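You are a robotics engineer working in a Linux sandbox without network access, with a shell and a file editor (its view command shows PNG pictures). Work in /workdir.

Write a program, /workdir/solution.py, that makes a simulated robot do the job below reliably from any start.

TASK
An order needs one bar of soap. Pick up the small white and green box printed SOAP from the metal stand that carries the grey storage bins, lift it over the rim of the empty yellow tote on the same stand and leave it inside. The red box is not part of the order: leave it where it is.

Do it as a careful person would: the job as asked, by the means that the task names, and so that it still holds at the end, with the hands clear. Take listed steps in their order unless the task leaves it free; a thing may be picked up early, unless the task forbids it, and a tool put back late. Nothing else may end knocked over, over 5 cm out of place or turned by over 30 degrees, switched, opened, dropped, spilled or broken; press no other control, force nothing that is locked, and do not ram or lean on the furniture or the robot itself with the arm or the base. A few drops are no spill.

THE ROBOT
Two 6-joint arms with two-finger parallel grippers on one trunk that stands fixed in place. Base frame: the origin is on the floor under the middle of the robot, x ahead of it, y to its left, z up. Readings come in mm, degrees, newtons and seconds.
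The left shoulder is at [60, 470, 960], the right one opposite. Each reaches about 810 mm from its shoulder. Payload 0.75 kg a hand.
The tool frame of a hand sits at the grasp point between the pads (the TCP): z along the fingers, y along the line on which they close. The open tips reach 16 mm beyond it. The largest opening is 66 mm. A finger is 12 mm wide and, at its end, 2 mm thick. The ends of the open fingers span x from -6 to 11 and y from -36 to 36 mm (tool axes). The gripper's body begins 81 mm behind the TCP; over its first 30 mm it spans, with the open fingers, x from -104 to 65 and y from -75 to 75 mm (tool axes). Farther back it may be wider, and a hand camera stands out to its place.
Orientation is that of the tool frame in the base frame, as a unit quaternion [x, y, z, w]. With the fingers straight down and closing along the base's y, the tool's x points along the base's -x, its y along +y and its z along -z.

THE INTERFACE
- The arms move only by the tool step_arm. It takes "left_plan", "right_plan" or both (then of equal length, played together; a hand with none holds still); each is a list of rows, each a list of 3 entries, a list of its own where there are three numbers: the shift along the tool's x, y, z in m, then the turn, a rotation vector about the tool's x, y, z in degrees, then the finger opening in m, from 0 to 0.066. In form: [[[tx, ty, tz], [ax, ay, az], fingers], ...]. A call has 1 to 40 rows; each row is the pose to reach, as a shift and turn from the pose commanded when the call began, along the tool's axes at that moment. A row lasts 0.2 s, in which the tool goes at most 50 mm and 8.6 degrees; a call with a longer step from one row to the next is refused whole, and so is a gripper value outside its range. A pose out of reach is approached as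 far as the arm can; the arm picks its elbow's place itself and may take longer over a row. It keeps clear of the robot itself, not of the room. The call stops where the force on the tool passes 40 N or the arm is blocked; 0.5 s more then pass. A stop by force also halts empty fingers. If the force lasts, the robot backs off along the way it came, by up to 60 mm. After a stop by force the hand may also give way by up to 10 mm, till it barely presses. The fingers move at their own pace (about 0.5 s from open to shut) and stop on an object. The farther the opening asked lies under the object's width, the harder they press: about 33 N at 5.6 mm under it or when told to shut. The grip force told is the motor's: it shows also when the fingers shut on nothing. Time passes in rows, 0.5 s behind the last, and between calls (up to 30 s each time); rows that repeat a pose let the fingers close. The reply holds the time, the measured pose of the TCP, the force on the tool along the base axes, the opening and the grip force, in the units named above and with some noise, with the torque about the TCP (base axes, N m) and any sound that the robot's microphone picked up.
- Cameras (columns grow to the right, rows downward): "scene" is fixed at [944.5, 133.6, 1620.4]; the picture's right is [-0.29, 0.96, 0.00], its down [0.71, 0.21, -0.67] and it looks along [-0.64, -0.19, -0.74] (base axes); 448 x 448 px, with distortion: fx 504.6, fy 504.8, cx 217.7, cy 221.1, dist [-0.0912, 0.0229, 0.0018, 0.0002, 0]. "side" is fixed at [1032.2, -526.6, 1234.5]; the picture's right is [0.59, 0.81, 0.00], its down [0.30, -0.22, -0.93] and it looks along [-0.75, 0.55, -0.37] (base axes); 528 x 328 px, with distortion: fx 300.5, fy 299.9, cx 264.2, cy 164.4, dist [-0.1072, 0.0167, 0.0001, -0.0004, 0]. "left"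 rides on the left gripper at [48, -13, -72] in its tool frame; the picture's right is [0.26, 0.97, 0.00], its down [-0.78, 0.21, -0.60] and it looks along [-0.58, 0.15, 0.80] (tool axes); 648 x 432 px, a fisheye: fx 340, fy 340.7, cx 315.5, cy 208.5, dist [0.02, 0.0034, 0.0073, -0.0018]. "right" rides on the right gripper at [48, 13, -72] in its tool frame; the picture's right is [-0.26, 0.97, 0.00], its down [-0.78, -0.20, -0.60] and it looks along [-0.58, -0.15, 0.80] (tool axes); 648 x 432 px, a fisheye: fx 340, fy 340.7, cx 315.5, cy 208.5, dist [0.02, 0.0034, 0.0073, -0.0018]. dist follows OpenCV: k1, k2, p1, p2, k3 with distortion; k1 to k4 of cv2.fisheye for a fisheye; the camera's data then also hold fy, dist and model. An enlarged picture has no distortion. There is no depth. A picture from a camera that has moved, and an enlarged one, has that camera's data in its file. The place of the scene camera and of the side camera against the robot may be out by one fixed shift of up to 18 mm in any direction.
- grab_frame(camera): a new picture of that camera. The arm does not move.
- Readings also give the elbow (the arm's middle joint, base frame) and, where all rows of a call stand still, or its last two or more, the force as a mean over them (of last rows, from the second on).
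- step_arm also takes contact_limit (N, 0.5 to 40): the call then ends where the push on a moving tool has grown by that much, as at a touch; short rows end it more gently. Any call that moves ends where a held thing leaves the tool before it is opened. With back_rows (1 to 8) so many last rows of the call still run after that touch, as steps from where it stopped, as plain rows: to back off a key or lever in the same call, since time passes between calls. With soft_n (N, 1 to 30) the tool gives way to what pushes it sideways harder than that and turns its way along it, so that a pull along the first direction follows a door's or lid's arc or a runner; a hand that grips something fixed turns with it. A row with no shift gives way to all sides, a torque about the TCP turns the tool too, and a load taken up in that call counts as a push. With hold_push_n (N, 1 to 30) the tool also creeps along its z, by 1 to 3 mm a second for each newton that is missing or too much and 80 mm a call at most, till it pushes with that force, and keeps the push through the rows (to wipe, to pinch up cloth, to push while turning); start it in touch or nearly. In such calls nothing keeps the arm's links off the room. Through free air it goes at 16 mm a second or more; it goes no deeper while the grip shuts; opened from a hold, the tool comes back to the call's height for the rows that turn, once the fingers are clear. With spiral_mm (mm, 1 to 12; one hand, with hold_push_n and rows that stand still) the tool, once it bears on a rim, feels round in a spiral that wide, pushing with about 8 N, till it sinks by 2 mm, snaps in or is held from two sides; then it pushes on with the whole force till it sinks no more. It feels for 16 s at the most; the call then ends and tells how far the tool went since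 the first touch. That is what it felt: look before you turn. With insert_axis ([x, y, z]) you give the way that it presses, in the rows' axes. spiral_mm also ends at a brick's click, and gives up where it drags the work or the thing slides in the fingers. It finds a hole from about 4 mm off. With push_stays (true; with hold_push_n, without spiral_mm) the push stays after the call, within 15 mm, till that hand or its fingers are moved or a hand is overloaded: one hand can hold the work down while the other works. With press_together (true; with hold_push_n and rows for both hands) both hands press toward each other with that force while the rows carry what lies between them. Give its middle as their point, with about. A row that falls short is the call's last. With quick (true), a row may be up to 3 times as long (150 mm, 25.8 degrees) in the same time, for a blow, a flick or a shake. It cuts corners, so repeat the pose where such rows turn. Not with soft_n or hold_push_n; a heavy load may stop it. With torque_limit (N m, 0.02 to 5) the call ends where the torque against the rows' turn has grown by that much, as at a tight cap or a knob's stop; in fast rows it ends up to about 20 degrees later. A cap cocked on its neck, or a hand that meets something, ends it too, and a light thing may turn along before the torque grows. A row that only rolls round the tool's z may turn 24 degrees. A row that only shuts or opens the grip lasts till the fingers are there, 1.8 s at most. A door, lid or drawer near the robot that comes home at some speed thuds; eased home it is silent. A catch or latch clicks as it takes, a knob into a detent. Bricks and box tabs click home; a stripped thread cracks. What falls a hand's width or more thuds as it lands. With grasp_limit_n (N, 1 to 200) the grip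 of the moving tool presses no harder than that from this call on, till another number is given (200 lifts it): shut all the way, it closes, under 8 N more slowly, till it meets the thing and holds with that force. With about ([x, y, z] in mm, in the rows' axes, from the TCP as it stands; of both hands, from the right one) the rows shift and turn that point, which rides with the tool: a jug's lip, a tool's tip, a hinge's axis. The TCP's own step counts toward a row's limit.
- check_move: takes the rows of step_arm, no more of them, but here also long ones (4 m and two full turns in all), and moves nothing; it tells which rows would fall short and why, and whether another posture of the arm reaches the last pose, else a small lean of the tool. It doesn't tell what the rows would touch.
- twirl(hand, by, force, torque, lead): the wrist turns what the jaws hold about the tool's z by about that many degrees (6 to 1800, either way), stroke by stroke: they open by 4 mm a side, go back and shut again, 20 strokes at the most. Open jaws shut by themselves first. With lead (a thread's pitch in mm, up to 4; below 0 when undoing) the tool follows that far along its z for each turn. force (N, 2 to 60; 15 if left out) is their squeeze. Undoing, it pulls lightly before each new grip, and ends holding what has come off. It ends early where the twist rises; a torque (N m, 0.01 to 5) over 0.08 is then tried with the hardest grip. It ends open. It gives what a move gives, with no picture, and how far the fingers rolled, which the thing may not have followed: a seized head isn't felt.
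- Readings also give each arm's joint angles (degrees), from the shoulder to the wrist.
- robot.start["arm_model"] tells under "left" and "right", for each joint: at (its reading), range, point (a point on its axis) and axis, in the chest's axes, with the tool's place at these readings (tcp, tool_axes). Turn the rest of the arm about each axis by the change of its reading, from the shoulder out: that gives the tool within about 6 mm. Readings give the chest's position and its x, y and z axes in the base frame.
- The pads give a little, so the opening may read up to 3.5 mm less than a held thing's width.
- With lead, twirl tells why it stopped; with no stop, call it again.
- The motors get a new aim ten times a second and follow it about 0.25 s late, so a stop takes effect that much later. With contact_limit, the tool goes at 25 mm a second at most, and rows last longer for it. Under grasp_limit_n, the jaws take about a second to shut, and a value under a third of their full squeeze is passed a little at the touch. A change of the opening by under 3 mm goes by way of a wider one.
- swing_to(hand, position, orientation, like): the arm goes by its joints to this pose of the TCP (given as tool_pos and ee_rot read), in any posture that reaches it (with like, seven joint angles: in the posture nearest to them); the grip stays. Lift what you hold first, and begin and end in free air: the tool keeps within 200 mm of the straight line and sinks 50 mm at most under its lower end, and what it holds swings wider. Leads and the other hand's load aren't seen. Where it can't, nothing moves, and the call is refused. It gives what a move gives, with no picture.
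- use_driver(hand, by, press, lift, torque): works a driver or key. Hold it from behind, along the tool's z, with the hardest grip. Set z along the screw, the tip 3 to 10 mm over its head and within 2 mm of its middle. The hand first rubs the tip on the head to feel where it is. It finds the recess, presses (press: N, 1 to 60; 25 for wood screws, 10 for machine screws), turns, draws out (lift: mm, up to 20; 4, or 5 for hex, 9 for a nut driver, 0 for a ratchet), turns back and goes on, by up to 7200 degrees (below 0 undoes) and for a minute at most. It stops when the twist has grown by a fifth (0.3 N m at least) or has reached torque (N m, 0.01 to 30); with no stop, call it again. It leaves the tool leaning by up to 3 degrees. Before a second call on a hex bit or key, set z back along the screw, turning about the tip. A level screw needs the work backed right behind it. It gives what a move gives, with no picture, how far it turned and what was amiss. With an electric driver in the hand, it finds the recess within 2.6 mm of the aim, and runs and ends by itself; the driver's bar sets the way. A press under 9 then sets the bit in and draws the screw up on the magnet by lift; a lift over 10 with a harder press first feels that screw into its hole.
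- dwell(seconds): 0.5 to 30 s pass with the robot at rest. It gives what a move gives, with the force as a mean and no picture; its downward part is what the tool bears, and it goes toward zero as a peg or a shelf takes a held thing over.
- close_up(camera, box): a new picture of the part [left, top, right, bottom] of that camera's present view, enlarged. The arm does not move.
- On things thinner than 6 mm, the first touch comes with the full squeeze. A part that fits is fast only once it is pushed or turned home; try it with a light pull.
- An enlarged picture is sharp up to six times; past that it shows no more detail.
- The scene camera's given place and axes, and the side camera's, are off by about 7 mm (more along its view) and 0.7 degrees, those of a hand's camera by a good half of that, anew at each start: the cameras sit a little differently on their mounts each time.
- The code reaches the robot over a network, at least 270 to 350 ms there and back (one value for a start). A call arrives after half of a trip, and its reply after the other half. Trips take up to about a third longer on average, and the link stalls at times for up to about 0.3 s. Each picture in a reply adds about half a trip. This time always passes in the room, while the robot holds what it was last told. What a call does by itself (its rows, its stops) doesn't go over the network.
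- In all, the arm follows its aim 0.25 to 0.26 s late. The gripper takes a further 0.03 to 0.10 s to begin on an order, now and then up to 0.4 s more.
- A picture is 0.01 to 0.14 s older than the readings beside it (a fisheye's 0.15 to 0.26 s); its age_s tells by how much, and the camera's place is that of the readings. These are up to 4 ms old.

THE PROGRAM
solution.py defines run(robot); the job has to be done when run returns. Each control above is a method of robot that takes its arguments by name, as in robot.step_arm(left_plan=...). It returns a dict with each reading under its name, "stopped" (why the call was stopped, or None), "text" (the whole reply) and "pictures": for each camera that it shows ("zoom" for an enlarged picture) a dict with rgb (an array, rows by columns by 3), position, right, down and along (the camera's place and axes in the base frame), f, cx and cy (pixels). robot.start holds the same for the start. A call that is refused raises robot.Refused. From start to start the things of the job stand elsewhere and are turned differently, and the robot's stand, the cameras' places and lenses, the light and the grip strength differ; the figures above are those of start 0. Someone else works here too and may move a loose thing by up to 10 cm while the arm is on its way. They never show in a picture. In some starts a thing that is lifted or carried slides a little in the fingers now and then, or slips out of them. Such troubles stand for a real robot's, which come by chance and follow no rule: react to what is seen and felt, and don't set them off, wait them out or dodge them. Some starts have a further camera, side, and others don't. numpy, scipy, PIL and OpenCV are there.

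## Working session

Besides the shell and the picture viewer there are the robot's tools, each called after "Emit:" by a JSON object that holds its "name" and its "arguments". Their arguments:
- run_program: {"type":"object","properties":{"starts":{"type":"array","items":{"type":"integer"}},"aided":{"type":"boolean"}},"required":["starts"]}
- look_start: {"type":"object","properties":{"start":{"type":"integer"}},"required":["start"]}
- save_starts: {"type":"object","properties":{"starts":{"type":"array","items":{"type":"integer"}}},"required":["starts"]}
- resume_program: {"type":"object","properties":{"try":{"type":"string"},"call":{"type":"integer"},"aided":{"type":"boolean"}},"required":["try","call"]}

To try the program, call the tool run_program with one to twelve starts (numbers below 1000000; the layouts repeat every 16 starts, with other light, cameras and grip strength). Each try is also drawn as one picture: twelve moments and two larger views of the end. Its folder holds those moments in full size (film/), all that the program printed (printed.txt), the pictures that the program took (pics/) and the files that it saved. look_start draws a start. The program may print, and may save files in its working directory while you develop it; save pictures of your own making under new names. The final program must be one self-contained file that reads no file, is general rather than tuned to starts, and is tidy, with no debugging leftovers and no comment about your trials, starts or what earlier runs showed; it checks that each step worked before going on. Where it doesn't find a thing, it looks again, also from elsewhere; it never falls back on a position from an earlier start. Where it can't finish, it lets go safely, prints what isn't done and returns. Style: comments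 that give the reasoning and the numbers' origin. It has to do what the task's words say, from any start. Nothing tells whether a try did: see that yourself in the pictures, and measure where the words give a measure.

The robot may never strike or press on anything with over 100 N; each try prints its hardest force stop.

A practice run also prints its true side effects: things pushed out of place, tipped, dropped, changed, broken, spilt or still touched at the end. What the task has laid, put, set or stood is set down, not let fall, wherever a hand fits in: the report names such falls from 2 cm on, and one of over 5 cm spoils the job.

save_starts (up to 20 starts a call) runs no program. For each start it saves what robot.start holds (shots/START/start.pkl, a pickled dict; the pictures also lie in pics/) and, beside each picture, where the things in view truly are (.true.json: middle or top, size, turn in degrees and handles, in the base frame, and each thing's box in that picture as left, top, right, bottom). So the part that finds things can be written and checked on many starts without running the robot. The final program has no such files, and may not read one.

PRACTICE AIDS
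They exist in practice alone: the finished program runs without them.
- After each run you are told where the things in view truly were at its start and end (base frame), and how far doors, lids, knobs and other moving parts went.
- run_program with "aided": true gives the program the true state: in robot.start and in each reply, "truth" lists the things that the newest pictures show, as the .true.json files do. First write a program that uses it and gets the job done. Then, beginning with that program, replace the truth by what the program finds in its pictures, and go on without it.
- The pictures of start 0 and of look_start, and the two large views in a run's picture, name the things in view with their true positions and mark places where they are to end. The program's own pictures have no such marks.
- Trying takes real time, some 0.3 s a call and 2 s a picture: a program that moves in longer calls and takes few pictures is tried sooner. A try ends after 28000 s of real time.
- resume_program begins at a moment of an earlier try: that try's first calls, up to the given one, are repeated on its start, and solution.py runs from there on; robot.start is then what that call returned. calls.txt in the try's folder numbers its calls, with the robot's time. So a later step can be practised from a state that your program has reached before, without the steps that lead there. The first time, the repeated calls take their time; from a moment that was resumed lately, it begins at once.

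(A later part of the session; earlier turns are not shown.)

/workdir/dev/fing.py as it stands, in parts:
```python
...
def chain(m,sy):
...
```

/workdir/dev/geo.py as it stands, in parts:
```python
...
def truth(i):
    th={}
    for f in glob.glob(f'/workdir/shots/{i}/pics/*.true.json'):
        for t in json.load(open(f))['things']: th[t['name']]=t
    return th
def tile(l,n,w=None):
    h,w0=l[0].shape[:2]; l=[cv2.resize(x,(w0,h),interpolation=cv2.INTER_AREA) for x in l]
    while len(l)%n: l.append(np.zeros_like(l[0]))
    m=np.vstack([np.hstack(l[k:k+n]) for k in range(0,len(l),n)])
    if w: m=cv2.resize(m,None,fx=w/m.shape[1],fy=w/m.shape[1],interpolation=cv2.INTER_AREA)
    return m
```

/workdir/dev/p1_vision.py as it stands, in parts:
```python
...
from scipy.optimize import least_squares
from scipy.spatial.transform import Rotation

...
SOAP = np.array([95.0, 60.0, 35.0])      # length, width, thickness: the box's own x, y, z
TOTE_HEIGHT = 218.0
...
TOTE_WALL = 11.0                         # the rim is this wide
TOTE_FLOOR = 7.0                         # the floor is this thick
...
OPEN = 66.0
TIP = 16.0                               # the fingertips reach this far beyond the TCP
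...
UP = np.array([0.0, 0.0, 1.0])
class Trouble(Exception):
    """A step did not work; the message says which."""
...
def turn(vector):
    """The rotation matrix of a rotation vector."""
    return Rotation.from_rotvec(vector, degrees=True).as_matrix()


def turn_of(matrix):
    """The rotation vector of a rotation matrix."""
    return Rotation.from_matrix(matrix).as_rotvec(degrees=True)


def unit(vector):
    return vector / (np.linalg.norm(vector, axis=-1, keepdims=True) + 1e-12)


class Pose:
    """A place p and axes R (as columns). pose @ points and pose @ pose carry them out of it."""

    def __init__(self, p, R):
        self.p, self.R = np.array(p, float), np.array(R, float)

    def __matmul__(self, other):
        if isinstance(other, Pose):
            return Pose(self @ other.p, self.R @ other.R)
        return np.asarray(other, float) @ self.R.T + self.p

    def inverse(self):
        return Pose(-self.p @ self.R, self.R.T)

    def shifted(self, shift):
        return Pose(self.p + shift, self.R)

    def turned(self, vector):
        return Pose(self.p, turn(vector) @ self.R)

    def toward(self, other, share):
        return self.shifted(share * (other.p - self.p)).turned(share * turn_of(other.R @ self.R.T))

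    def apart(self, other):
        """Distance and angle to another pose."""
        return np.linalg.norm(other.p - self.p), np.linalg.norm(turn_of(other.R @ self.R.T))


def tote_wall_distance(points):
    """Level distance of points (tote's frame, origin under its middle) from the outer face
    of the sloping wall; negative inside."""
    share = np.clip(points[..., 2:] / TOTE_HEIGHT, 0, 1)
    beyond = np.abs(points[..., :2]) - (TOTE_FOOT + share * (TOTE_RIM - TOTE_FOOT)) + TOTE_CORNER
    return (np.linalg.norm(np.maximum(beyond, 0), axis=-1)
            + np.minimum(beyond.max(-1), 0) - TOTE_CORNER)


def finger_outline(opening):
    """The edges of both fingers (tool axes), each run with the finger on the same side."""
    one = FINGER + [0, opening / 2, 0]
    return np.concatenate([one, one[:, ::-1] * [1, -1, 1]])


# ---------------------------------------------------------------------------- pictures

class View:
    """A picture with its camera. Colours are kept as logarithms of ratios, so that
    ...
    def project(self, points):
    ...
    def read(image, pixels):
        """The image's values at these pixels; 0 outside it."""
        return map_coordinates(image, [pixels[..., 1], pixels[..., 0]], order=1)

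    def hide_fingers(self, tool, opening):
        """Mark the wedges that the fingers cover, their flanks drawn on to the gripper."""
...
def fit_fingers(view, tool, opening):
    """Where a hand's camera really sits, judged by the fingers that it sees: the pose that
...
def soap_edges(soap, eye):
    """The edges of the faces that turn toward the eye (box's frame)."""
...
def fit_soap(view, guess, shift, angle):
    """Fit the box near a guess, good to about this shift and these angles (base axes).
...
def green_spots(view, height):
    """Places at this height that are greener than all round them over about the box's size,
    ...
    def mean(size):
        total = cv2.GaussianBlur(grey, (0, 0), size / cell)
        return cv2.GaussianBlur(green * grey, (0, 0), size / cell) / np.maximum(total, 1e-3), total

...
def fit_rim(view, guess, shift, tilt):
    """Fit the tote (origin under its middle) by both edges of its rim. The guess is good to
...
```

```bash
cd /workdir/dev; python3 - <<'E'
s=open('p1_vision.py').read()
a=s.index("class Pose:"); b=s.index("def tote_wall_distance")
s=s[:a]+'''class Pose:
    """A place p and axes R (as columns), or a stack of them. pose @ points and pose @ pose
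    carry those out of its frame."""

    def __init__(self, p, R=np.eye(3)):
        self.p, self.R = np.array(p, float), np.array(R, float)

    @staticmethod
    def stack(poses):
        return Pose([pose.p for pose in poses], [pose.R for pose in poses])

    def __getitem__(self, index):
        return Pose(self.p[index], self.R[index])

    def __matmul__(self, other):
        if isinstance(other, Pose):
            return Pose(self @ other.p, self.R @ other.R)
        return np.einsum("...ij,...j->...i", self.R, other) + self.p

    def inverse(self):
        return Pose(-self.p @ self.R, self.R.T)

    def shifted(self, shift):
        return Pose(self.p + shift, self.R)

    def backed(self, distance):
        """A tool pose drawn back along its fingers."""
        return self.shifted(-distance * self.R[..., 2])

    def turned(self, vector):
        return Pose(self.p, turn(vector) @ self.R)

    def apart(self, other):
        """Distance and angle to another pose."""
        cosine = ((self.R * other.R).sum((-1, -2)) - 1) / 2
        return np.linalg.norm(other.p - self.p, axis=-1), np.degrees(np.arccos(cosine.clip(-1, 1)))

    def way_to(self, other, step, angle):
        """Poses along the straight way to another, at most this far apart."""
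        count = int(max(np.array(self.apart(other)) / (step, angle))) + 1
        shift, rotation = other.p - self.p, turn_of(other.R @ self.R.T)
        return [self.shifted(shift * k / count).turned(rotation * k / count)
                for k in range(1, count + 1)]


def tool_axes(fingers, closing):
    """The axes of a tool whose fingers point and close along these directions."""
    return np.array([np.cross(closing, fingers), closing, fingers], float).T


def upright_axis(soap):
    """Which of the box's axes is nearest to vertical, and that axis pointing up."""
    index = np.abs(soap.R[2]).argmax()
    return index, soap.R[:, index] * np.sign(soap.R[2, index])


def turn_between(a, b):
    """The shortest rotation vector that takes the direction a to b."""
    return unit(np.cross(a, b)) * np.degrees(np.arccos(np.clip(a @ b, -1, 1)))


def grid(*ranges):
    return np.array(list(itertools.product(*ranges)), float)


'''+s[b:]
open('p1_vision.py','w').write(s)
E
cat > p2_arm.py <<'E'


# ---------------------------------------------------------------------------- the arms

# Points on the hand's hull (tool axes): the open fingers, the gripper's body with its
# cameras as the one block that is specified, and the wrist behind it.
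FINGER_HULL = np.concatenate([grid((-6, 11), (-36, 36), (TIP,)), grid((-12, 15), (-48, 48), (-14,)),
                              grid((-18, 20), (-62, 62), (-48,))])
BODY_HULL = np.concatenate([grid(np.linspace(-104, 65, 6), np.linspace(-75, 75, 5), (-81, -111)),
                            grid((-70, -20, 35), (-35, 35), (-145,)),
                            grid((-35, 35), (-35, 35), (-180, -215))])
HAND_HULL = np.concatenate([FINGER_HULL, BODY_HULL])
SOAP_HULL = grid((-0.5, 0, 0.5), (-0.5, 0.5), (-0.5, 0.5)) * SOAP
FOREARM_RADIUS = 35.0


class Arm:
    """One arm with its hand and camera."""

    def __init__(self, robot, side):
        self.robot, self.side = robot, side
        start = robot.start
        model = start["arm_model"][side]
        chest = Pose(start["chest position"], np.transpose(start["chest axes"]))
        self.shoulder, elbow, wrist = chest @ np.array(model["point"])[[1, 3, 5]]
        self.upper = np.linalg.norm(elbow - self.shoulder)
        self.fore = np.linalg.norm(wrist - elbow)
        self.hand = np.linalg.norm(chest @ np.array(model["tcp"]) - wrist)
        self.tilt = np.eye(3)            # turns the read axes into the true ones, as far as seen
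        self.mount = Pose(np.zeros(3))   # the same for the camera on its mount
        self.grip = OPEN                 # the opening asked for
        self.held = None                 # the box's pose in the tool's frame while it is held
        self.take(start)
        self.aim = self.read             # the pose last commanded, from which rows count

    def take(self, reply):
        self.read = Pose(reply[self.side + "_tool_pos"],
                         Rotation.from_quat(reply[self.side + "_ee_rot"]).as_matrix())
        self.opening = reply[self.side + "_opening"]

    @property
    def pose(self):
        return Pose(self.read.p, self.tilt @ self.read.R)

    def posture(self, poses):
        """For a stack of tool poses: the elbow's places, the wrist's two rolls, and the strain,
        which is 0 in an easy posture and 1 just short of a joint's limit or of full stretch."""
        fingers = poses.R[..., 2]
        out = poses.p - self.hand * fingers - self.shoulder
        reach = np.linalg.norm(out, axis=-1)
        ahead = unit(out * [1, 1, 0])
        aside = np.cross(UP, ahead)
        rise = np.arcsin(out[..., 2] / reach) + np.arccos(np.clip(
            (self.upper ** 2 + reach ** 2 - self.fore ** 2) / (2 * self.upper * reach), -1, 1))
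        elbow = self.upper * (np.cos(rise)[..., None] * ahead + np.sin(rise)[..., None] * UP)
        forearm = unit(out - elbow)
        hinge = unit(np.cross(forearm, fingers))

        def angle(a, b, about):
            return np.degrees(np.arctan2((np.cross(a, b) * about).sum(-1), (a * b).sum(-1)))

        bend = angle(forearm, fingers, hinge)
        rolls = np.stack([angle(aside, hinge, forearm), angle(hinge, poses.R[..., 1], fingers)], -1)
        # The joints' ranges: the upper arm sinks to 9 degrees over level, the wrist bends by 126
        # and rolls by 175. A nearly straight wrist would have to spin to follow a path.
        strain = np.max([(reach - (self.upper + self.fore - 72)) / 60, (300 - reach) / 80,
                         (27 - np.degrees(rise)) / 15, (bend - 100) / 20, (45 - bend) / 30,
                         (np.abs(rolls).max(-1) - 100) / 65, np.zeros_like(reach)], 0)
        return elbow + self.shoulder, rolls, strain

    def step(self, aims, **limits):
        """Command these poses, a row each. Returns why the arm was stopped, or None."""
        for first in range(0, len(aims), 40):
            batch = aims[first:first + 40]
            rows = [[(move.p / 1000).tolist(), turn_of(move.R).tolist(), self.grip / 1000]
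                    for move in (self.aim.inverse() @ aim for aim in batch)]
            reply = self.robot.step_arm(**{self.side + "_plan": rows}, **limits)
            self.take(reply)
            self.aim = self.read if reply["stopped"] else batch[-1]
            if self.held is not None and self.opening < SOAP.min() - 12:
                self.held = None
                raise Trouble("the soap slipped out of the %s hand" % self.side)
            if reply["stopped"]:
                return reply["stopped"]
        return None

    def move(self, goal, **limits):
        """Command the way that is still missing to a goal. Friction in the joints makes the
        hand stop short after a change of direction, so this never overshoots by much."""
        aim = self.aim.shifted(goal.p - self.read.p).turned(
            turn_of(self.tilt.T @ goal.R @ self.read.R.T))
        step, angle = (35, 7) if self.held is None else (22, 5)    # gently with the load
        return self.step(self.aim.way_to(aim, step, angle), **limits)

    def reach(self, goal, within=10):
        """Go to a goal through free air, and make up for what friction leaves over."""
        for _ in range(4):
            stopped = self.move(goal)
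            distance, angle = self.pose.apart(goal)
            if distance < within and angle < 3:
                return
            if stopped:
                raise Trouble("the %s arm was stopped: %s" % (self.side, stopped))
        if distance > within + 15:
            raise Trouble("the %s arm falls %.0f mm short" % (self.side, distance))

    def set_grip(self, opening):
        self.grip = opening
        self.step([self.aim] * 3)

    def look(self):
        """A new picture from this hand, its camera put where it truly is."""
        view = View(self.robot.grab_frame(camera=self.side)["pictures"][self.side])
        view.camera = self.pose @ self.read.inverse() @ view.camera @ self.mount
        view.hide_fingers(self.pose, self.opening)
        return view

    def calibrate(self):
        """Find the camera's place against the open fingers. Returns whether that worked."""
        view = View(self.robot.grab_frame(camera=self.side)["pictures"][self.side])
        mount, share = fit_fingers(view, self.read, self.opening)
        if share > 0.68:
            self.mount = mount
        return share > 0.68
E
cat > p3_job.py <<'E'


# ---------------------------------------------------------------------------- the job

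class Job:
    def __init__(self, robot):
        self.robot = robot
        self.arms = [Arm(robot, "left"), Arm(robot, "right")]
        self.fixed = [name for name in ("scene", "side") if name in robot.start["pictures"]]
        self.tote = None                 # its origin lies on the stand, under its middle

    @property
    def stand(self):
        return self.tote.p[2]

    @property
    def rim(self):
        return self.stand + TOTE_HEIGHT

    def fixed_views(self):
        for name in self.fixed:
            yield View(self.robot.grab_frame(camera=name)["pictures"][name])

    def nearest_arm(self, place):
        return min(self.arms, key=lambda arm: np.linalg.norm(place - arm.shoulder))

    def other(self, arm):
        return self.arms[arm is self.arms[0]]

    # ------------------------------------------------------------------ room to move

    def gap(self, points, inside=False):
        """How far points are from the tote, outside it or, if so asked, inside."""
        points = self.tote.inverse() @ points
        level = tote_wall_distance(points)
        level = -level - TOTE_WALL if inside else level
        over = points[..., 2] - TOTE_HEIGHT
        return np.where((level > 0) & (over > 0), np.hypot(level, over), np.maximum(level, over))

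    def clearance(self, arm, poses, inside=False):
        """The least gap that the hand and forearm keep to the tote, and the gripper's body to
        the things on the stand, which are up to 50 mm high. For a stack of poses."""
        hull = poses[:, None] @ HAND_HULL
        wrist, elbow = poses.backed(arm.hand).p, arm.posture(poses)[0]
        forearm = np.linspace(wrist, elbow, 12, axis=1)
        beside = np.maximum(self.gap(forearm), self.gap(forearm, inside))
        return np.min([self.gap(hull, inside).min(1), beside.min(1) - FOREARM_RADIUS,
                       hull[:, len(FINGER_HULL):, 2].min(1) - self.stand - 35], 0)

    def passable(self, arm, *poses, margin=20, inside=False):
        """Whether the arm can follow straight ways through these poses, clear of the tote."""
        way = Pose.stack([poses[0]] + [pose for a, b in zip(poses, poses[1:])
                                       for pose in a.way_to(b, 20, 6)])
        _, rolls, strain = arm.posture(way)
        room = self.clearance(arm, way, inside)
        # A way may begin in a tight spot as long as it gets no tighter.
        return (strain.max() <= max(1, strain[0] + 0.05) and room.min() >= min(margin, room[0] - 3)
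                and np.abs(np.diff(rolls, axis=0)).max() < 30)

    def route(self, arm, start, goal, margin=20):
        """Waypoints from start to goal: straight, or else up, across above the rim and down."""
        high = max(self.rim + 80, start.p[2], goal.p[2])
        over_start, over_goal = (pose.shifted((high - pose.p[2]) * UP) for pose in (start, goal))
        # Drawn in toward the shoulder, a stretched arm can rise further.
        inward = unit((arm.shoulder - start.p) * [1, 1, 0]) * 60
        for way in ([goal], [over_start, goal], [over_start.shifted(inward), goal], [over_goal, goal],
                    [over_start, over_goal, goal], [over_start.shifted(inward), over_goal, goal]):
            if self.passable(arm, start, *way, margin=margin):
                return way
        return None

    def travel(self, arm, goals, costs, margin=20):
        """Go to the cheapest of these goals that there is a route to. Returns its index."""
        strain = arm.posture(goals)[2]
        fit = (strain < 1) & (self.clearance(arm, goals) > margin)
        for index in sorted(np.flatnonzero(fit), key=lambda i: costs[i] + strain[i])[:40]:
            way = self.route(arm, arm.pose, goals[index], margin)
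            if way:
                for pose in way:
                    arm.reach(pose)
                return index
        raise Trouble("the %s arm has no clear way" % arm.side)

    def look_at(self, arm, place, distance, heading=0):
        """Bring a hand's camera to see a place from about this distance and compass heading,
        with the fingers well above the rim, and take a picture."""
        goals, costs = [], []
        for yaw, pitch, farther in grid(range(-90, 91, 15), (-15, 0, 15, 30), (0, 50, 100, 170)):
            axes = turn((heading + yaw) * UP) @ turn([0, -pitch, 0]) @ tool_axes(-UP, [0, 1, 0])
            # The camera sits at x 48, z -72; 28 degrees off the fingers it sees just past their tips.
            sight = np.array([48, 0, -72]) + (distance + farther) * np.array([-0.47, 0, 0.88])
            goals.append(Pose(place - axes @ sight, axes))
            costs.append(abs(yaw) / 60 + abs(pitch) / 40 + farther / 100)
        goals = Pose.stack(goals)
        self.travel(arm, goals, np.array(costs) + 9 * (goals.p[:, 2] < self.rim + 40), margin=35)
        return arm.look()

    # ------------------------------------------------------------------ finding things

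    def find_tote(self):
        """Find the tote roughly from afar, then closely with the hand on its side."""
        for view in itertools.chain(self.fixed_views(), (arm.look() for arm in self.arms)):
            rough = find_tote(view)
            if rough is None:
                continue
            self.tote = rough
            arm = self.nearest_arm(rough.p)
            for heading in (0, -35 * np.sign(arm.shoulder[1])):
                view = self.look_at(arm, rough @ [0, 0, TOTE_HEIGHT], 340, heading)
                if arm.held is None and arm.calibrate():
                    view = arm.look()
                tote, share = fit_rim(view, rough, 20, 2.5)
                note("rim", arm.side, tote.p, share)
                if share > 0.55:
                    self.tote = tote
                    return
        raise Trouble("the tote was not found")

    def find_soap(self):
        """Find the box on the stand. Returns the arm that looks at it and the box's pose."""
        spots = [spot for view in self.fixed_views() for spot in green_spots(view, self.stand + 25)[:2]]
        places = [place for place, _ in sorted(spots, key=lambda spot: -spot[1])]
        places += [self.tote @ [0, y, 25] for y in (-320, 320, -520, 520)]
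        for place in places:
            arm = self.nearest_arm(place)
            try:
                view = self.look_at(arm, place, 340)
            except Trouble:
                continue
            if not arm.calibrate():
                continue
            view = arm.look()
            for spot, contrast in green_spots(view, self.stand + 25)[:2]:
                soap, share = find_resting_soap(view, spot, self.stand)
                note("spot", spot, contrast, soap.p, turn_of(soap.R), share)
                if share > 0.5:
                    return arm, soap
        raise Trouble("the soap was not found")

    def see_resting(self, arm, soap, shift, angle):
        """Fit the resting box anew, and learn from its lying level how the hand truly leans."""
        seen, share = fit_soap(arm.look(), soap, shift, angle)
        note("resting", seen.p, turn_of(seen.R), share)
        if share < 0.5:
            raise Trouble("the soap is no longer where it was")
        in_hand = arm.pose.inverse() @ seen
        arm.tilt = turn(turn_between(upright_axis(seen)[1], UP)) @ arm.tilt
        return arm.pose @ in_hand

    # ------------------------------------------------------------------ picking up

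    def plan_pick(self, arm, soap):
        """The best grip on the resting box, as the tool's pose in the box's frame."""
        upright, up = upright_axis(soap)
        up = soap.R.T @ up
        across = np.eye(3)[1 if upright == 2 else 2]
        grips, costs = [], []
        for sign, pitch, roll in grid((1, -1), range(-40, 41, 5), (-10, -5, 0, 5, 10)):
            closing = sign * across
            along = np.cross(closing, up)
            axes = turn(roll * along) @ turn(-pitch * closing) @ tool_axes(-up, closing)
            # The fingertips go 26 mm down its sides, level with its middle so that it hangs even.
            tips = (SOAP[upright] / 2 - 26) * up
            grips.append(Pose(tips - axes @ [3.7, 0, TIP], axes))
            # Leaning by 20 degrees lengthens the reach and leaves one end free for the other hand.
            costs.append(abs(abs(pitch) - 20) / 25 + (pitch < 0) / 2 + abs(roll) / 4)
        goals = soap @ Pose.stack(grips)
        room = np.minimum(self.clearance(arm, goals), self.clearance(arm, goals.shifted(120 * UP)))
        strain = np.maximum(arm.posture(goals)[2], arm.posture(goals.shifted(90 * UP))[2])
        costs = np.array(costs) + strain + np.clip(30 - room, 0, None) / 8 + arm.pose.apart(goals)[1] / 120
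        for index in np.argsort(costs):
            hover = goals[index].shifted(90 * UP)
            if room[index] > 8 and strain[index] < 1:
                way = self.route(arm, arm.pose, hover, margin=8)
                if way:
                    note("pick", turn_of(grips[index].R), room[index], strain[index], len(way))
                    return grips[index], way
        raise Trouble("no grip on the soap is within reach")

    def pick(self, arm, soap):
        soap = self.see_resting(arm, soap, 5, 2.5)
        grip, way = self.plan_pick(arm, soap)
        for pose in way:
            arm.reach(pose)
        # The fingers clear the box by only 3 mm a side, so the hand is steered by its camera.
        # It only ever sinks meanwhile: turning back would first cross the joints' friction.
        soap = self.see_resting(arm, soap, 10, 3)
        for height in (62, 46, 38, 35, 33, 32, 32, 32, 32):
            arm.move((soap @ grip).shifted(height * UP))
            soap = self.see_resting(arm, soap, 4, 2)
            off = (soap @ grip).p - arm.pose.p
            aside = off @ arm.pose.R[:, 1]
            note("off", off, aside, arm.pose.apart(soap @ grip)[1])
            if off[2] > -42 and abs(aside) < 1.0:
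                break
        goal = soap @ grip
        arm.move(goal, contact_limit=10)
        note("down", goal.p - arm.pose.p)
        if arm.pose.p[2] > goal.p[2] + 12:
            raise Trouble("a finger landed on the soap")
        arm.set_grip(0)
        width = np.abs(grip.R[:, 1]).round() @ SOAP
        if not width - 6 < arm.opening < width + 3:
            raise Trouble("the fingers did not close on the soap")
        arm.held = grip.inverse()
        self.see_held(arm)

    def see_held(self, arm):
        """Fit the box anew in the hand, where it may have slid."""
        seen, share = fit_soap(arm.look(), arm.pose @ arm.held, 4, 4)
        held = arm.pose.inverse() @ seen
        note("held", arm.side, held.p, held.apart(arm.held), share)
        if share > 0.5:
            arm.held = held

    # ------------------------------------------------------------------ handing over

    def plan_handover(self, giver, taker):
        """Where to hand the box over: the giver's route and the taker's grip (box's frame)."""
        # The taker closes on the thickness, which leaves 15 mm of play, at the end that is
        # farther from the giver's wrist. Held there, the box hangs far below the hand.
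        end = -np.sign((giver.held.inverse() @ [0, 0, -giver.hand])[0])
        grips = [Pose([end * (SOAP[0] / 2 - 12), 0, 0], tool_axes([-end, 0, 0], [0, 0, sign]))
                 for sign in (1, -1)]
        start = giver.pose
        inward = -90 * np.sign(taker.shoulder[1])
        axes = [turn((inward + yaw) * UP) @ turn([0, -pitch, 0]) @ turn(roll * UP)
                @ tool_axes(-UP, [0, 1, 0])
                for yaw, pitch, roll in grid(range(-60, 61, 15), (30, 45, 60, 75), range(0, 360, 15))]
        # Over the opening, so that the box would end up in the tote even if it slipped.
        spots = grid((-45, -20, 10), range(-130, 131, 26), (TOTE_HEIGHT + 80, TOTE_HEIGHT + 110))
        takes = Pose(np.repeat(self.tote @ spots, len(axes), 0), np.tile(axes, (len(spots), 1, 1)))
        takes = takes @ Pose([0, 0, -35])
        plans = []
        for grip in grips:
            if cdist(grip @ HAND_HULL, giver.held.inverse() @ BODY_HULL).min() < 20:
                continue
            gives = takes @ (giver.held @ grip).inverse()
            strains = np.array([taker.posture(takes)[2], taker.posture(takes.backed(110))[2],
                                giver.posture(gives)[2], giver.posture(gives.backed(70))[2]])
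            costs = (strains.mean(0) + strains.max(0) + np.repeat(np.abs(spots[:, 0]), len(axes)) / 100
                     + (start.apart(gives)[1] + taker.pose.apart(takes)[1]) / 150
                     + (takes.p[:, 2] - self.rim) / 200)
            plans += [(costs[i], gives[i], takes[i], grip) for i in np.argsort(costs)[:150]
                      if strains[:, i].max() < 0.9]
        for cost, give, take, grip in sorted(plans, key=lambda plan: plan[0]):
            if min(self.clearance(giver, give[None]), self.clearance(taker, take[None])) < 35:
                continue
            # Straight up until the box is higher than the rim, and only then across.
            raised = start.shifted(max(0, self.rim + 85 - start.p[2]) * UP)
            for inward in (0, 40, 80):
                top = raised.shifted(unit((giver.shoulder - start.p) * [1, 0, 0]) * inward)
                if (self.passable(giver, start, top, margin=8) and self.passable(giver, top, give, margin=30)
                        and self.passable(taker, taker.pose, take.backed(110), take)):
                    note("handover", cost, give.p, give.R[:, 2], take.p, take.R[:, 2], inward)
                    return [top, give], grip
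        raise Trouble("there is no place to hand the soap over")

    def hand_over(self, giver, taker):
        way, grip = self.plan_handover(giver, taker)
        taker.reach((way[-1] @ giver.held @ grip).backed(110))
        giver.reach(way[0])
        giver.tilt = np.eye(3)           # the lean seen at the stand does not hold up here
        giver.reach(way[1])
        self.see_held(giver)
        soap = giver.pose @ giver.held
        for distance, shift in ((85, 10), (55, 4), (42, 3)):
            taker.reach((soap @ grip).backed(distance), within=5)
            soap, share = fit_soap(taker.look(), soap, shift, 4)
            note("offered", soap.p, soap.apart(giver.pose @ giver.held), share)
            if share < 0.4:
                raise Trouble("the soap is not seen in the other hand")
        taker.reach(soap @ grip, within=4)
        taker.set_grip(0)
        if not SOAP[2] - 6 < taker.opening < SOAP[2] + 5:
            raise Trouble("the second hand did not close on the soap")
        taker.held, giver.held = taker.pose.inverse() @ soap, None
        giver.set_grip(OPEN)
        giver.reach(giver.pose.backed(70))
        self.see_held(taker)

    # ------------------------------------------------------------------ setting down

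    def plan_set_down(self, arm):
        """The tool's poses above the rim and with the box standing on the tote's floor."""
        held = arm.held
        downward = held.R[:, 0] * np.sign(held.R[2, 0])      # the box's length, in the tool's axes
        plumb = turn(turn_between(downward, UP))
        goals, costs = [], []
        for yaw, lean in grid(range(-180, 180, 15), (0, 5, 10)):
            axes = (self.tote.R @ turn(yaw * UP) @ turn([0, -lean, 0])
                    @ tool_axes(-UP, [0, 1, 0]) @ plumb)
            foot = (Pose([0, 0, 0], axes) @ held @ SOAP_HULL)[:, 2].min()
            for x, y in grid(range(-30, 31, 5), range(-120, 121, 20)):
                goals.append(Pose(self.tote @ [x, y, TOTE_FLOOR - foot], axes))
                costs.append(lean / 8)
        goals = Pose.stack(goals)
        room, strain = self.clearance(arm, goals, inside=True), arm.posture(goals)[2]
        costs = np.array(costs) + strain - room / 8 + arm.pose.apart(goals)[1] / 150
        for index in [i for i in np.argsort(costs) if room[i] > 10 and strain[i] < 0.9][:200]:
            goal = goals[index]
            # The lowest pose from which the gripper's body sinks straight past the rim.
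            above = goal.shifted((self.rim + 45 - (goal @ BODY_HULL)[:, 2].min()) * UP)
            for via in (above.shifted(60 * UP), above.shifted(30 * UP), above):
                if self.passable(arm, arm.pose, via, above, goal, margin=10, inside=True):
                    note("set down", goal.p, turn_of(goal.R @ tool_axes(-UP, [0, 1, 0]).T), room[index], strain[index], via.p)
                    return via, above, goal
        raise Trouble("the %s hand cannot reach into the tote" % arm.side)

    def set_down(self, arm):
        via, above, goal = self.plan_set_down(arm)
        arm.reach(via)
        tote, share = fit_rim(arm.look(), self.tote, 10, 2.5)
        note("rim", tote.p, share)
        self.see_held(arm)
        arm.reach(above, within=6)
        arm.reach(goal.shifted(25 * UP), within=6)
        stopped = arm.move(goal.shifted(-25 * UP), contact_limit=6)
        note("floor", stopped, arm.pose.p - goal.p)
        arm.held = None
        arm.set_grip(OPEN)
        arm.reach(Pose(via.p, arm.pose.R))
        arm.look()

    def do(self):
        self.find_tote()
        giver, soap = self.find_soap()
        self.pick(giver, soap)
        taker = self.other(giver)
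        self.hand_over(giver, taker)
        self.look_at(giver, self.tote @ [0, np.sign(giver.shoulder[1]) * 150, 100], 400, -45 * np.sign(giver.shoulder[1]))
        self.set_down(taker)
        self.look_at(taker, self.tote @ [0, 0, 50], 400)


def run(robot):
    try:
        Job(robot).do()
    except Trouble as trouble:
        print("Not done:", trouble)
E
cat > shim.py <<'E'


# ---- development shim
import pickle
np.set_printoptions(precision=2, suppress=True, linewidth=170)
_LOG = []
def note(*a):
    print(*[round(float(x), 2) if isinstance(x, (float, np.floating)) else (np.round(x, 1) if isinstance(x, tuple) else x) for x in a])
def _wrap(name):
    f = globals()[name]
    def g(view, *a, **k):
        out = f(view, *a, **k)
        if not _QUIET:
            _LOG.append((name, id(view), (view.camera.p, view.camera.R), [(x.p, x.R) if isinstance(x, Pose) else x for x in a],
                         None if out is None else [(x.p, x.R) if isinstance(x, Pose) else x for x in (out if isinstance(out, tuple) else [out])], view.picture, np.packbits(view.free > 0)))
        return out
    globals()[name] = g
_QUIET = []
for _n in ('fit_soap', 'fit_rim', 'fit_fingers'):
    _wrap(_n)
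_frs = find_resting_soap
def find_resting_soap(*a, **k):
    _QUIET.append(1)
    try:
        out = _frs(*a, **k)
    finally:
        _QUIET.pop()
    v = a[0]
    _LOG.append(('fit_soap', id(v), (v.camera.p, v.camera.R), [(a[1], np.eye(3))], [(out[0].p, out[0].R), out[1]], v.picture, np.packbits(v.free > 0)))
    return out
_vi = View.__init__
def _init(self, picture):
    _vi(self, picture); self.picture = dict(picture)
View.__init__ = _init
class _Robot:
    def __init__(s, r):
        s._r = r; s.start = r.start; s.Refused = r.Refused; s.n = 0
    def __getattr__(s, name):
        def f(**k):
            rep = getattr(s._r, name)(**k); s.n += 1
            if name == 'step_arm':
                for h in ('left', 'right'):
                    if h + '_plan' in k:
                        print('  #%d %s t=%.0f rows=%d' % (s.n, h[0], rep['time'], len(k[h + '_plan'])), rep[h + '_tool_pos'], 'F', np.round(rep[h + '_force']).astype(int), 'o', rep[h + '_opening'], 'J', np.round(np.delete(rep[h + '_joint angles'], 2)).astype(int), rep['stopped'] or '', rep.get('sound', '') or '')
            if rep.get('truth'):
                for t in rep['truth']:
                    if t['name'] in ('soap box', 'open tub') and _SEEN.get(t['name']) != (t['centre'], t['yaw'], t['tilt']):
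                        _SEEN[t['name']] = (t['centre'], t['yaw'], t['tilt']); print('      TRUE', t['name'], t['centre'], t['yaw'], t['tilt'], t['foot_top_z'])
            return rep
        return f
_SEEN = {}
_run = run
def run(robot):
    _LOG.clear(); _SEEN.clear()
    try:
        _run(_Robot(robot))
    finally:
        pickle.dump(_LOG, open('log.pkl', 'wb'))
E
sed -i 's/^from scipy.spatial.transform import Rotation/from scipy.spatial.distance import cdist\nfrom scipy.spatial.transform import Rotation/' p1_vision.py
cat > mk.sh <<'E'
cd /workdir/dev; cat p1_vision.py p2_arm.py p3_job.py > core.py; cat core.py shim.py > ../solution.py
E
sh mk.sh
cat > fake.py <<'E'
"""planner-only test with ideal arms"""
import sys, time
from geo import *
import core; from core import *
core.note=lambda *a: print('   ',*a)
class R_:
    def __init__(s,i): s.start=start(i)
def ideal(self,goal,within=0):
    self.read=Pose(goal.p,self.tilt.T@goal.R); self.aim=self.read
Arm.reach=ideal; Arm.look=lambda s:None
def trial(i,soap=None,tote=None):
    T=truth(i); j=Job(R_(i)); j.tote=tote or Pose(np.array(T['open tub']['centre'])*[1,1,0]+[0,0,702]); soap=soap or Pose(T['soap box']['centre'])
    L,R=j.arms; t0=time.time(); print(i,j.tote.p,soap.p)
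    j.look_at(j.nearest_arm(j.tote.p),j.tote@[0,0,218],340); j.look_at(R,soap.p,340); print('    look',L.pose.p,R.pose.p)
    g,way=j.plan_pick(R,soap); R.reach(soap@g); R.held=g.inverse()
    way,grip=j.plan_handover(R,L); R.reach(way[-1]); L.reach(R.pose@R.held@grip); L.held=grip.inverse(); R.held=None
    print('    rolls',R.posture(R.pose)[1:],L.posture(L.pose)[1:])
    R.reach(R.pose.backed(70))
    j.plan_set_down(L); print('    t',time.time()-t0)
if __name__=='__main__':
    for i in (0,1,2,6,7,9,10): trial(i)
E
python3 fake.py
```

```text
0 [510.  60. 702.] [ 550. -250.  719.]
    look [ 299.6   60.  1060.9] [ 414.7 -250.   990.2]
    pick [  0. 170.   0.] 29.02697140498659 0.04521889550848807 1
    handover 1.8330861226490356 [ 488.   -21.5 1006.8] [ 0.3  0.6 -0.7] [ 490.    12.3 1017.5] [ 0.  -0.9 -0.5] 0
    rolls (array([ 25.3, -58.1]), np.float64(0.0)) (array([-60.7,   7.1]), np.float64(0.08786230571344807))
    set down [510. 140. 792.] [  0.   0. -90.] 28.31651376146789 0.4169006793594671 [510. 140. 914.]
    t 0.6790597438812256
1 [560.  60. 702.] [ 600. -250.  719.]
    look [ 349.6   60.  1060.9] [ 464.7 -250.   990.2]
    pick [  0. 160.   0.] 29.24854438471932 0.2838981287983529 1
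    handover 2.0291674303209564 [ 537.7  -24.4 1004.6] [ 0.3  0.8 -0.5] [ 532.2   11.3 1017.5] [ 0.2 -0.8 -0.5] 0
    rolls (array([ 53.5, -99.1]), np.float64(0.18250004707939052)) (array([-56.3,  11. ]), np.float64(0.11509536752968756))
    set down [550.  140.  794.3] [ 0. -5.  0.] 18.343893168689434 0.7245110963462386 [550. 140. 890.]
    t 0.5791349411010742
2 [560. 110. 702.] [ 600. -200.  719.]
    look [ 349.6  110.  1060.9] [ 464.7 -200.   990.2]
    pick [  0. 160.   0.] 29.24854438471932 0.3933599171688648 1
    handover 2.030212044967241 [ 537.7  -26.4 1004.6] [ 0.3  0.8 -0.5] [ 532.2    9.3 1017.5] [ 0.2 -0.8 -0.5] 0
    rolls (array([ 53.8, -99.5]), np.float64(0.18055575281957323)) (array([-56.1,  10.7]), np.float64(0.13298732346035155))
    set down [560. 190. 792.] [  0.   0. -90.] 28.31651376146789 0.6668504038181766 [560. 190. 884.]
    t 0.5523643493652344
6 [460.  60. 702.] [ 500. -250.  719.]
    look [ 298.9  103.2 1110.5] [ 450.8 -250.   967.4]
    pick [  0. 180.   0.] 29.95413160150032 0.0 1
    handover 1.5238182604980275 [ 443.2  -52.  1000.8] [-0.1  0.9 -0.5] [ 418.6  -31.6 1024.7] [ 0.6 -0.4 -0.7] 0
    rolls (array([66.3, 49. ]), np.float64(0.0)) (array([ 29.8, -89.4]), np.float64(0.0))
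    set down [460. 140. 792.] [  0.   0. -90.] 28.31651376146789 0.0 [460. 140. 944.]
    t 0.5663182735443115
7 [410. 110. 702.] [ 450. -200.  719.]
    look [ 243.2  110.  1110.5] [ 400.8 -200.   967.4]
    pick [  0. 180.   0.] 29.95413160150032 0.0 1
    handover 1.396907638876122 [ 423.2  -28.  1000.8] [-0.1  0.9 -0.5] [ 398.6   -7.6 1024.7] [ 0.6 -0.4 -0.7] 0
    rolls (array([67. , 50.2]), np.float64(0.0)) (array([ 32.3, -93.1]), np.float64(0.013364112629363944))
    set down [410.  70. 792.] [  0.   0. -90.] 28.31651376146789 0.0 [410.  70. 944.]
    t 0.5628492832183838
9 [460.  10. 702.] [ 500. -300.  719.]
    look [ 315.6   93.4 1110.5] [ 450.8 -300.   967.4]
    pick [  0. 180.   0.] 29.95413160150032 0.0 1
    handover 1.5677180436675822 [ 470.2  -24.3 1002.2] [ 0.1  0.7 -0.7] [ 463.6    7.9 1024.7] [ 0.2 -0.7 -0.7] 0
    rolls (array([ 42.3, 100.3]), np.float64(0.0042361265179214165)) (array([-31.3, -28. ]), np.float64(0.0))
    set down [460.  90. 792.] [  0.   0. -90.] 28.31651376146789 0.3109853559515576 [460.  90. 944.]
    t 0.5520641803741455
10 [510.  10. 702.] [ 550. -300.  719.]
    look [ 306.7   64.5 1060.9] [ 414.7 -300.   990.2]
    pick [  0. 175.   0.] 29.05508213019931 0.0 1
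    handover 1.84415574919816 [ 516.7  -18.8 1006.7] [ 0.3  0.6 -0.7] [ 512.2   13.3 1017.5] [ 0.2 -0.8 -0.5] 0
    rolls (array([ 21.6, -68.5]), np.float64(0.11066798033013091)) (array([-58.6,  13.8]), np.float64(0.1573860494041907))
    set down [505. 110. 792.] [  0.   0. -90.] 22.669724770642205 0.651023687557453 [505. 110. 884.]
    t 0.5529870986938477
```

```bash
cd /workdir/dev; sed -i 's|costs.append(abs(abs(pitch) - 20) / 25 + (pitch < 0) / 2|costs.append(abs(abs(pitch) - 20) / 10 + (pitch < 0) / 2|; s|strain - room / 8 + arm|strain - room / 5 + arm|' p3_job.py; sh mk.sh
cat > show.py <<'E'
import sys, pickle, glob
from geo import *
from core import *
def draw(e,zoom=1):
    name,_,cam,args,out,pic,free=e
    v=View(pic); v.camera=Pose(*cam); im=v.rgb[:,:,::-1].copy()
    def lines(edges,P,col):
        for a,b in edges:
            u=v.project(P@np.linspace(a,b,12)); cv2.polylines(im,[np.round(u*16).astype(np.int32)],False,col,1,cv2.LINE_AA,4)
    if name=='fit_soap':
        g=Pose(*args[0]); lines(soap_edges(g,v.camera.p),g,(255,120,0))
        r=Pose(*out[0]); lines(soap_edges(r,v.camera.p),r,(0,0,255))
    elif name=='fit_rim':
        r=Pose(*out[0]); C=[np.r_[TOTE_RIM*s,218] for s in ((1,1),(-1,1),(-1,-1),(1,-1))]; lines(zip(C,C[1:]+C[:1]),r,(0,0,255))
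    else:
        v.camera=v.camera@Pose(*out[0]); lines(finger_outline(args[1]),Pose(*args[0]),(0,0,255))
    cv2.putText(im,f'{name} {out[1]:.2f}',(5,420),0,.9,(0,255,255),2)
    return im
if __name__=='__main__':
    d=sorted(glob.glob('/workdir/runs/*'+sys.argv[1]+'*'))[-1]; log=pickle.load(open(d+'/log.pkl','rb'))
    idx=[i for i,e in enumerate(log) if e[0]!='fit_fingers'] if len(sys.argv)<3 else eval(sys.argv[2])
    l=[]
    for i in idx:
        im=draw(log[i]); cv2.putText(im,str(i),(5,30),0,1,(0,255,255),2); l.append(im)
    n=4 if len(l)>6 else 3 if len(l)>4 else 2
    cv2.imwrite('v.png',tile(l,n,min(1600,648*n)))
E
```

```text
(no output)
```

Emit:
{"name": "run_program", "arguments": {"starts": [1], "aided": true}}

```text
start 1: the program ran to its end; ended at 22 s after 24 calls; force stops 0; side effects: none; picture: runs/004_start1/film.png
truly, at the start (base frame, mm): soap box middle [600.0, -250.0, 719.0], turned 0.0 degrees; open tub middle [560.0, 60.0, 811.0], turned 0.0 degrees
truly, at the end (base frame, mm): soap box middle [600.0, -250.0, 719.0], turned 0.0 degrees; open tub middle [560.0, 60.0, 811.0], turned 0.0 degrees; stationery box middle [600.0, -400.0, 724.0], turned -90.0 degrees; third clamp lever middle [740.0, -172.0, 743.0], turned to -0.0 degrees (shut 0.0, open 100.0); third clamp plunger middle [847.0, -172.0, 730.0], slid to 0.4 (shut -1.0, open 24.0); third clamp tip middle [891.0, -172.0, 730.0], slid to 2.0 (shut 0.0, open 5.0); fourth clamp lever middle [740.0, -656.0, 743.0], turned to -0.0 degrees (shut 0.0, open 100.0)
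truly, parts that move: third clamp lever turns from 0 (shut) to 100 (open) degrees: -0 at the start, -0 to -0 on the way, -0 at the end; third clamp plunger slides from -1 (shut) to 24 (open) mm: 0.4 at the start, 0.4 to 0.4 on the way, 0.4 at the end; third clamp tip slides from 0 (shut) to 5 (open) mm: 2 at the start, 2 to 2 on the way, 2 at the end; fourth clamp lever turns from 0 (shut) to 100 (open) degrees: -0 at the start, -0 to -0 on the way, -0 at the end
      TRUE soap box [600.0, -250.0, 719.0] 0.0 0 [702.0, 737.0]
      TRUE open tub [560.0, 60.0, 811.0] 0.0 0 [702.0, 920.0]
  #2 l t=2 rows=5 [350.8, 43.6, 1060.4] F [ 11 -22   7] o 66.0 J [ 66  23  62 -27  84  66]  
  #3 l t=3 rows=1 [350.4, 46.1, 1073.6] F [ 10 -22   8] o 66.0 J [ 66  22  63 -28  83  67]  
rim left [554.91  50.64 700.59] 0.78
  #9 r t=8 rows=6 [444.8, -271.3, 1000.8] F [-2  0  4] o 66.0 J [27 15 82  0 83 27]  
spot [ 585.   -260.    725.59] 0.02 [ 593.17 -250.54  712.85] [ 0.44  1.09 -2.28] 0.75
resting [ 593.1  -250.57  712.97] [ 0.44  1.38 -2.58] 0.74
pick [  0. 160.  -0.] 19.83 0.27 1
  #14 r t=14 rows=7 [590.4, -254.8, 813.5] F [-15  -7   3] o 66.0 J [ 25  43  73 -10  48  33]  
resting [ 600.79 -252.87  716.61] [ 1.41 -0.49 -3.16] 0.73
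  #16 r t=15 rows=1 [600.7, -254.4, 785.7] F [-12  -6   4] o 66.0 J [ 24  47  73 -10  43  34]  
resting [ 600.48 -254.69  716.76] [-0.21  0.16 -3.17] 0.73
off [ -2.01   0.06 -61.14] -0.28 0.27
  #18 r t=17 rows=1 [603.0, -253.2, 774.6] F [3 1 4] o 66.0 J [ 24  48  73 -11  41  35]  
resting [ 600.71 -254.7   716.63] [-0.03  0.1  -3.2 ] 0.79
off [ -4.18  -1.36 -50.18] -2.26 1.22
  #20 r t=18 rows=1 [599.7, -256.4, 760.9] F [-1 -1  4] o 66.0 J [ 24  49  73 -11  41  35]  
resting [ 601.52 -254.85  716.39] [-0.08 -0.31 -3.15] 0.74
off [ -0.41   1.73 -36.72] 1.77 0.27
  #22 r t=20 rows=1 [598.3, -255.3, 757.6] F [-3 -1  4] o 66.0 J [ 24  50  73 -12  41  35]  
resting [ 601.   -254.75  716.33] [-0.19 -0.05 -3.11] 0.77
off [  0.67   0.8  -33.47] 0.8 0.45
  #24 r t=22 rows=1 [594.3, -257.4, 740.6] F [ 2  1 -5] o 66.0 J [ 24  52  73 -12  40  36] stopped in row 1 (right hand): the force on the tool changed by as much as was asked; the commanded pose now lies on the row's line, as far along as the tool got 
down [  4.67   2.9  -16.47]
Not done: a finger landed on the soap
```

```bash
cd /workdir/dev; python3 show.py 004 "[1,3,5,6,8,9]"
```

```text
(no output)
```

View /workdir/dev/v.png

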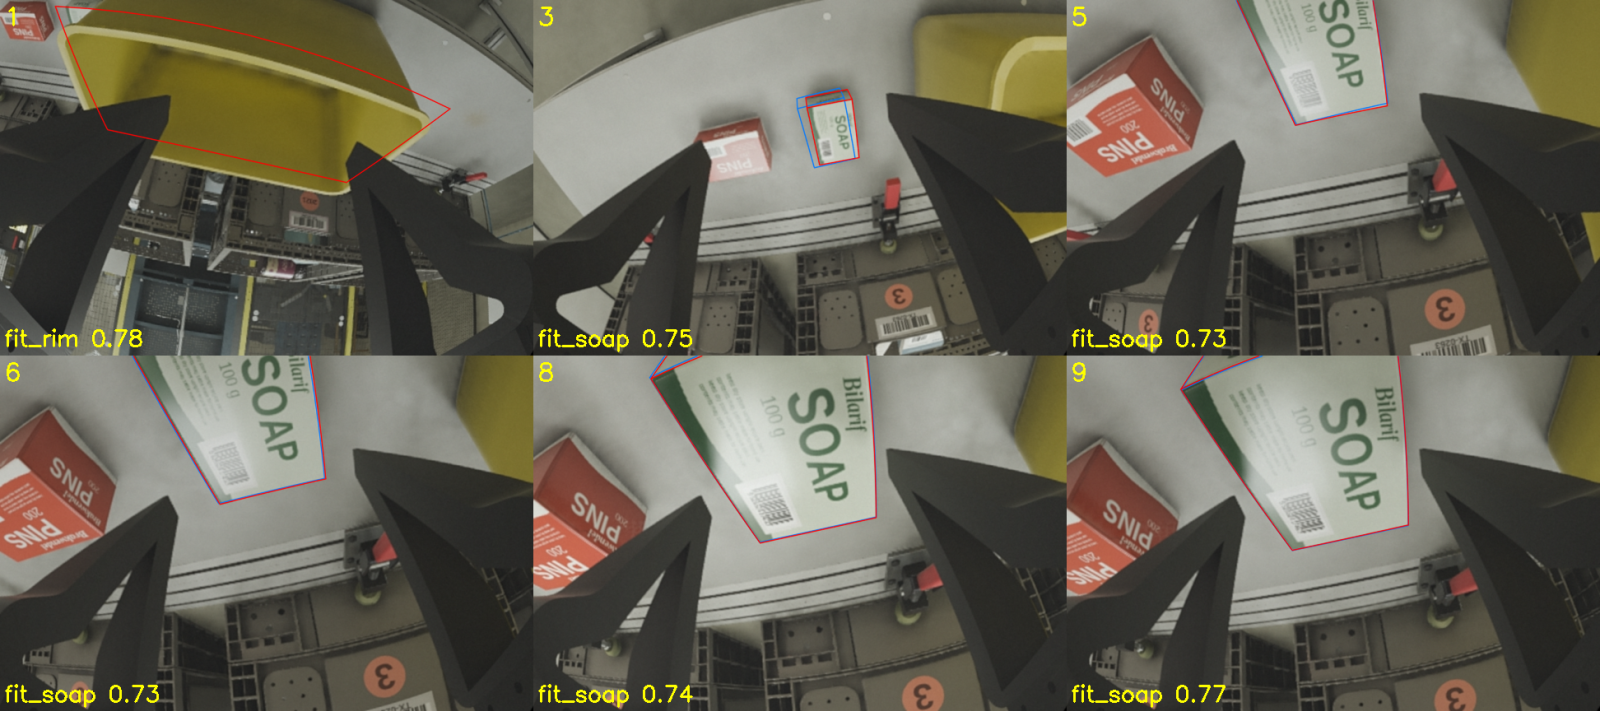

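View /workdir/runs/004_start1/film.png

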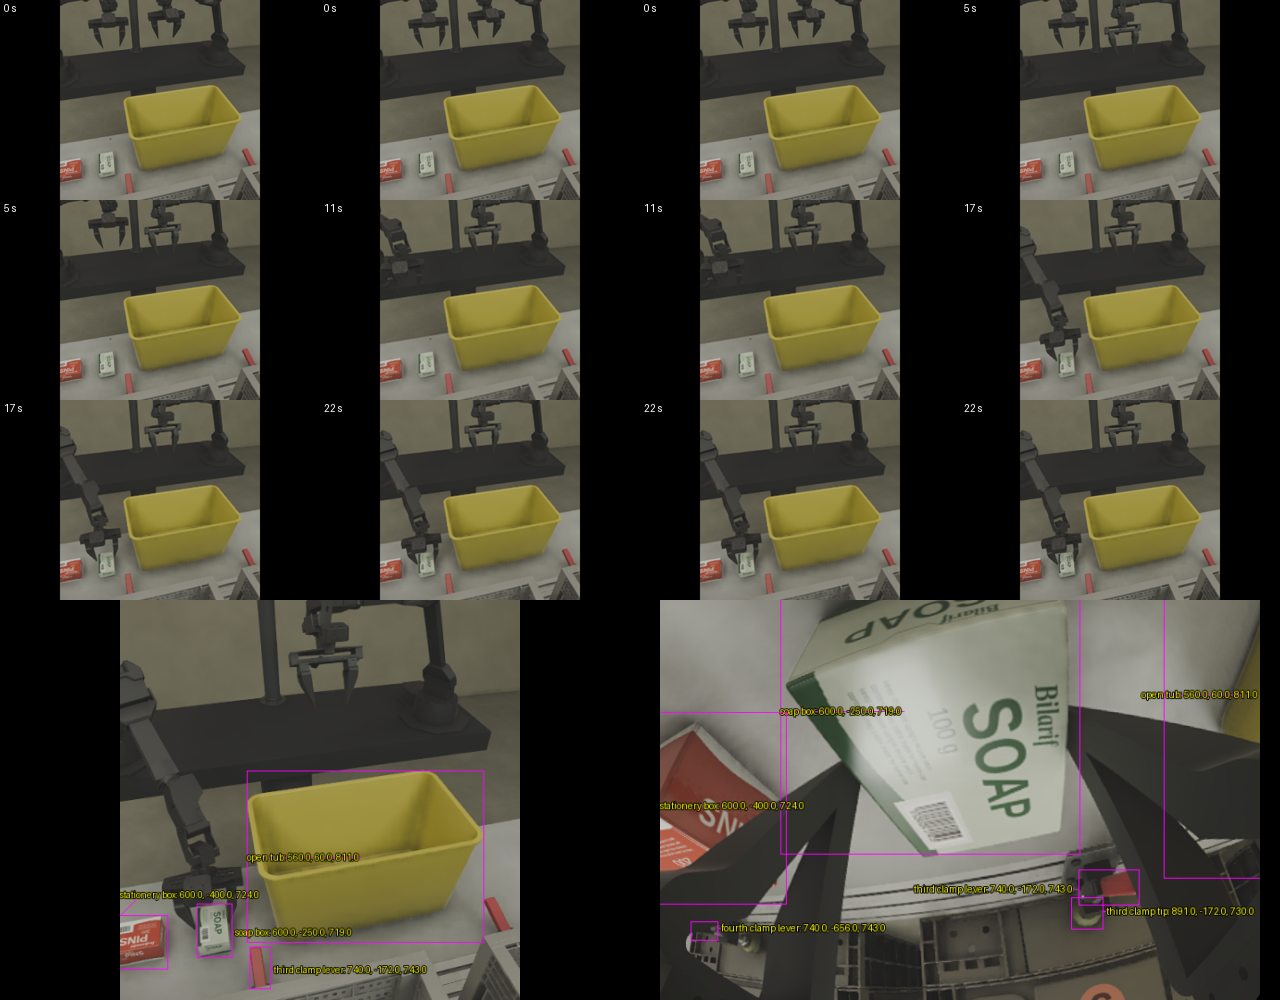

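```bash
cd /workdir/dev; python3 - <<'E'
s=open('p3_job.py').read()
a=s.index("        goals = soap @ Pose.stack(grips)"); b=s.index("        arm.set_grip(0)\n        width")
s=s[:a]+'''        goals = soap @ Pose.stack(grips)
        hovers = approach(goals, 90)
        room = np.minimum(self.clearance(arm, goals), self.clearance(arm, hovers))
        strain = np.maximum(arm.posture(goals)[2], arm.posture(hovers)[2])
        costs = np.array(costs) + strain + np.clip(30 - room, 0, None) / 8 + arm.pose.apart(goals)[1] / 120
        for index in np.argsort(costs):
            if room[index] > 8 and strain[index] < 1:
                way = self.route(arm, arm.pose, hovers[index], margin=8)
                if way:
                    note("pick", turn_of(grips[index].R), room[index], strain[index], len(way))
                    return grips[index], way
        raise Trouble("no grip on the soap is within reach")

    def pick(self, arm, soap):
        soap = self.see_resting(arm, soap, 5, 2.5)
        grip, way = self.plan_pick(arm, soap)
        for pose in way:
            arm.reach(pose)
        soap = self.see_resting(arm, soap, 10, 3)
        # The fingers clear the box by only 3 mm a side, so the camera steers them to just over
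        # its top. The hand only ever sinks: turning back would first cross the joints' friction.
        for over in (34, 20, 12, 8, 6, 5, 4, 4, 3, 3):
            arm.move(approach(soap @ grip, GRIP_DEPTH + over))
            soap = self.see_resting(arm, soap, 4, 2)
            off = (soap @ grip).p - arm.pose.p
            note("off", off, off @ arm.pose.R[:, 1], arm.pose.apart(soap @ grip)[1])
            if -off[2] < GRIP_DEPTH + 9 and abs(off @ arm.pose.R[:, 1]) < 1.0:
                break
        # First just past the top edge: should a finger land on it, the soft arm presses little.
        for height in (GRIP_DEPTH - 12, 0):
            arm.move(approach(soap @ grip, height))
            soap = self.see_resting(arm, soap, 4, 2)
            note("in", (soap @ grip).p - arm.pose.p)
            if arm.pose.p[2] - (soap @ grip).p[2] > height + 8:
                raise Trouble("the fingers did not get down beside the soap")
'''+s[b:]
s=s.replace('''            # The fingertips go 26 mm down its sides, level with its middle so that it hangs even.
            tips = (SOAP[upright] / 2 - 26) * up
''','''            # The fingertips (their middle is at x 3.7) hold it halfway along, so that it hangs even.
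            tips = (SOAP[upright] / 2 - GRIP_DEPTH) * up
''')
s=s.replace('''class Job:
''','''GRIP_DEPTH = 26.0                        # the tips go this far down the box's 35 mm sides


def approach(grip, height):
    """The tool's pose at this height on its way down to a grip. The way slants by 20 degrees
    toward the camera's line of sight, which keeps the whole box in view."""
    way = grip.R @ [-0.34, 0, 0.94]
    return grip.shifted(height * way / way[..., 2:])


class Job:
''')
open('p3_job.py','w').write(s)
E
sh mk.sh
```

```text
(no output)
```

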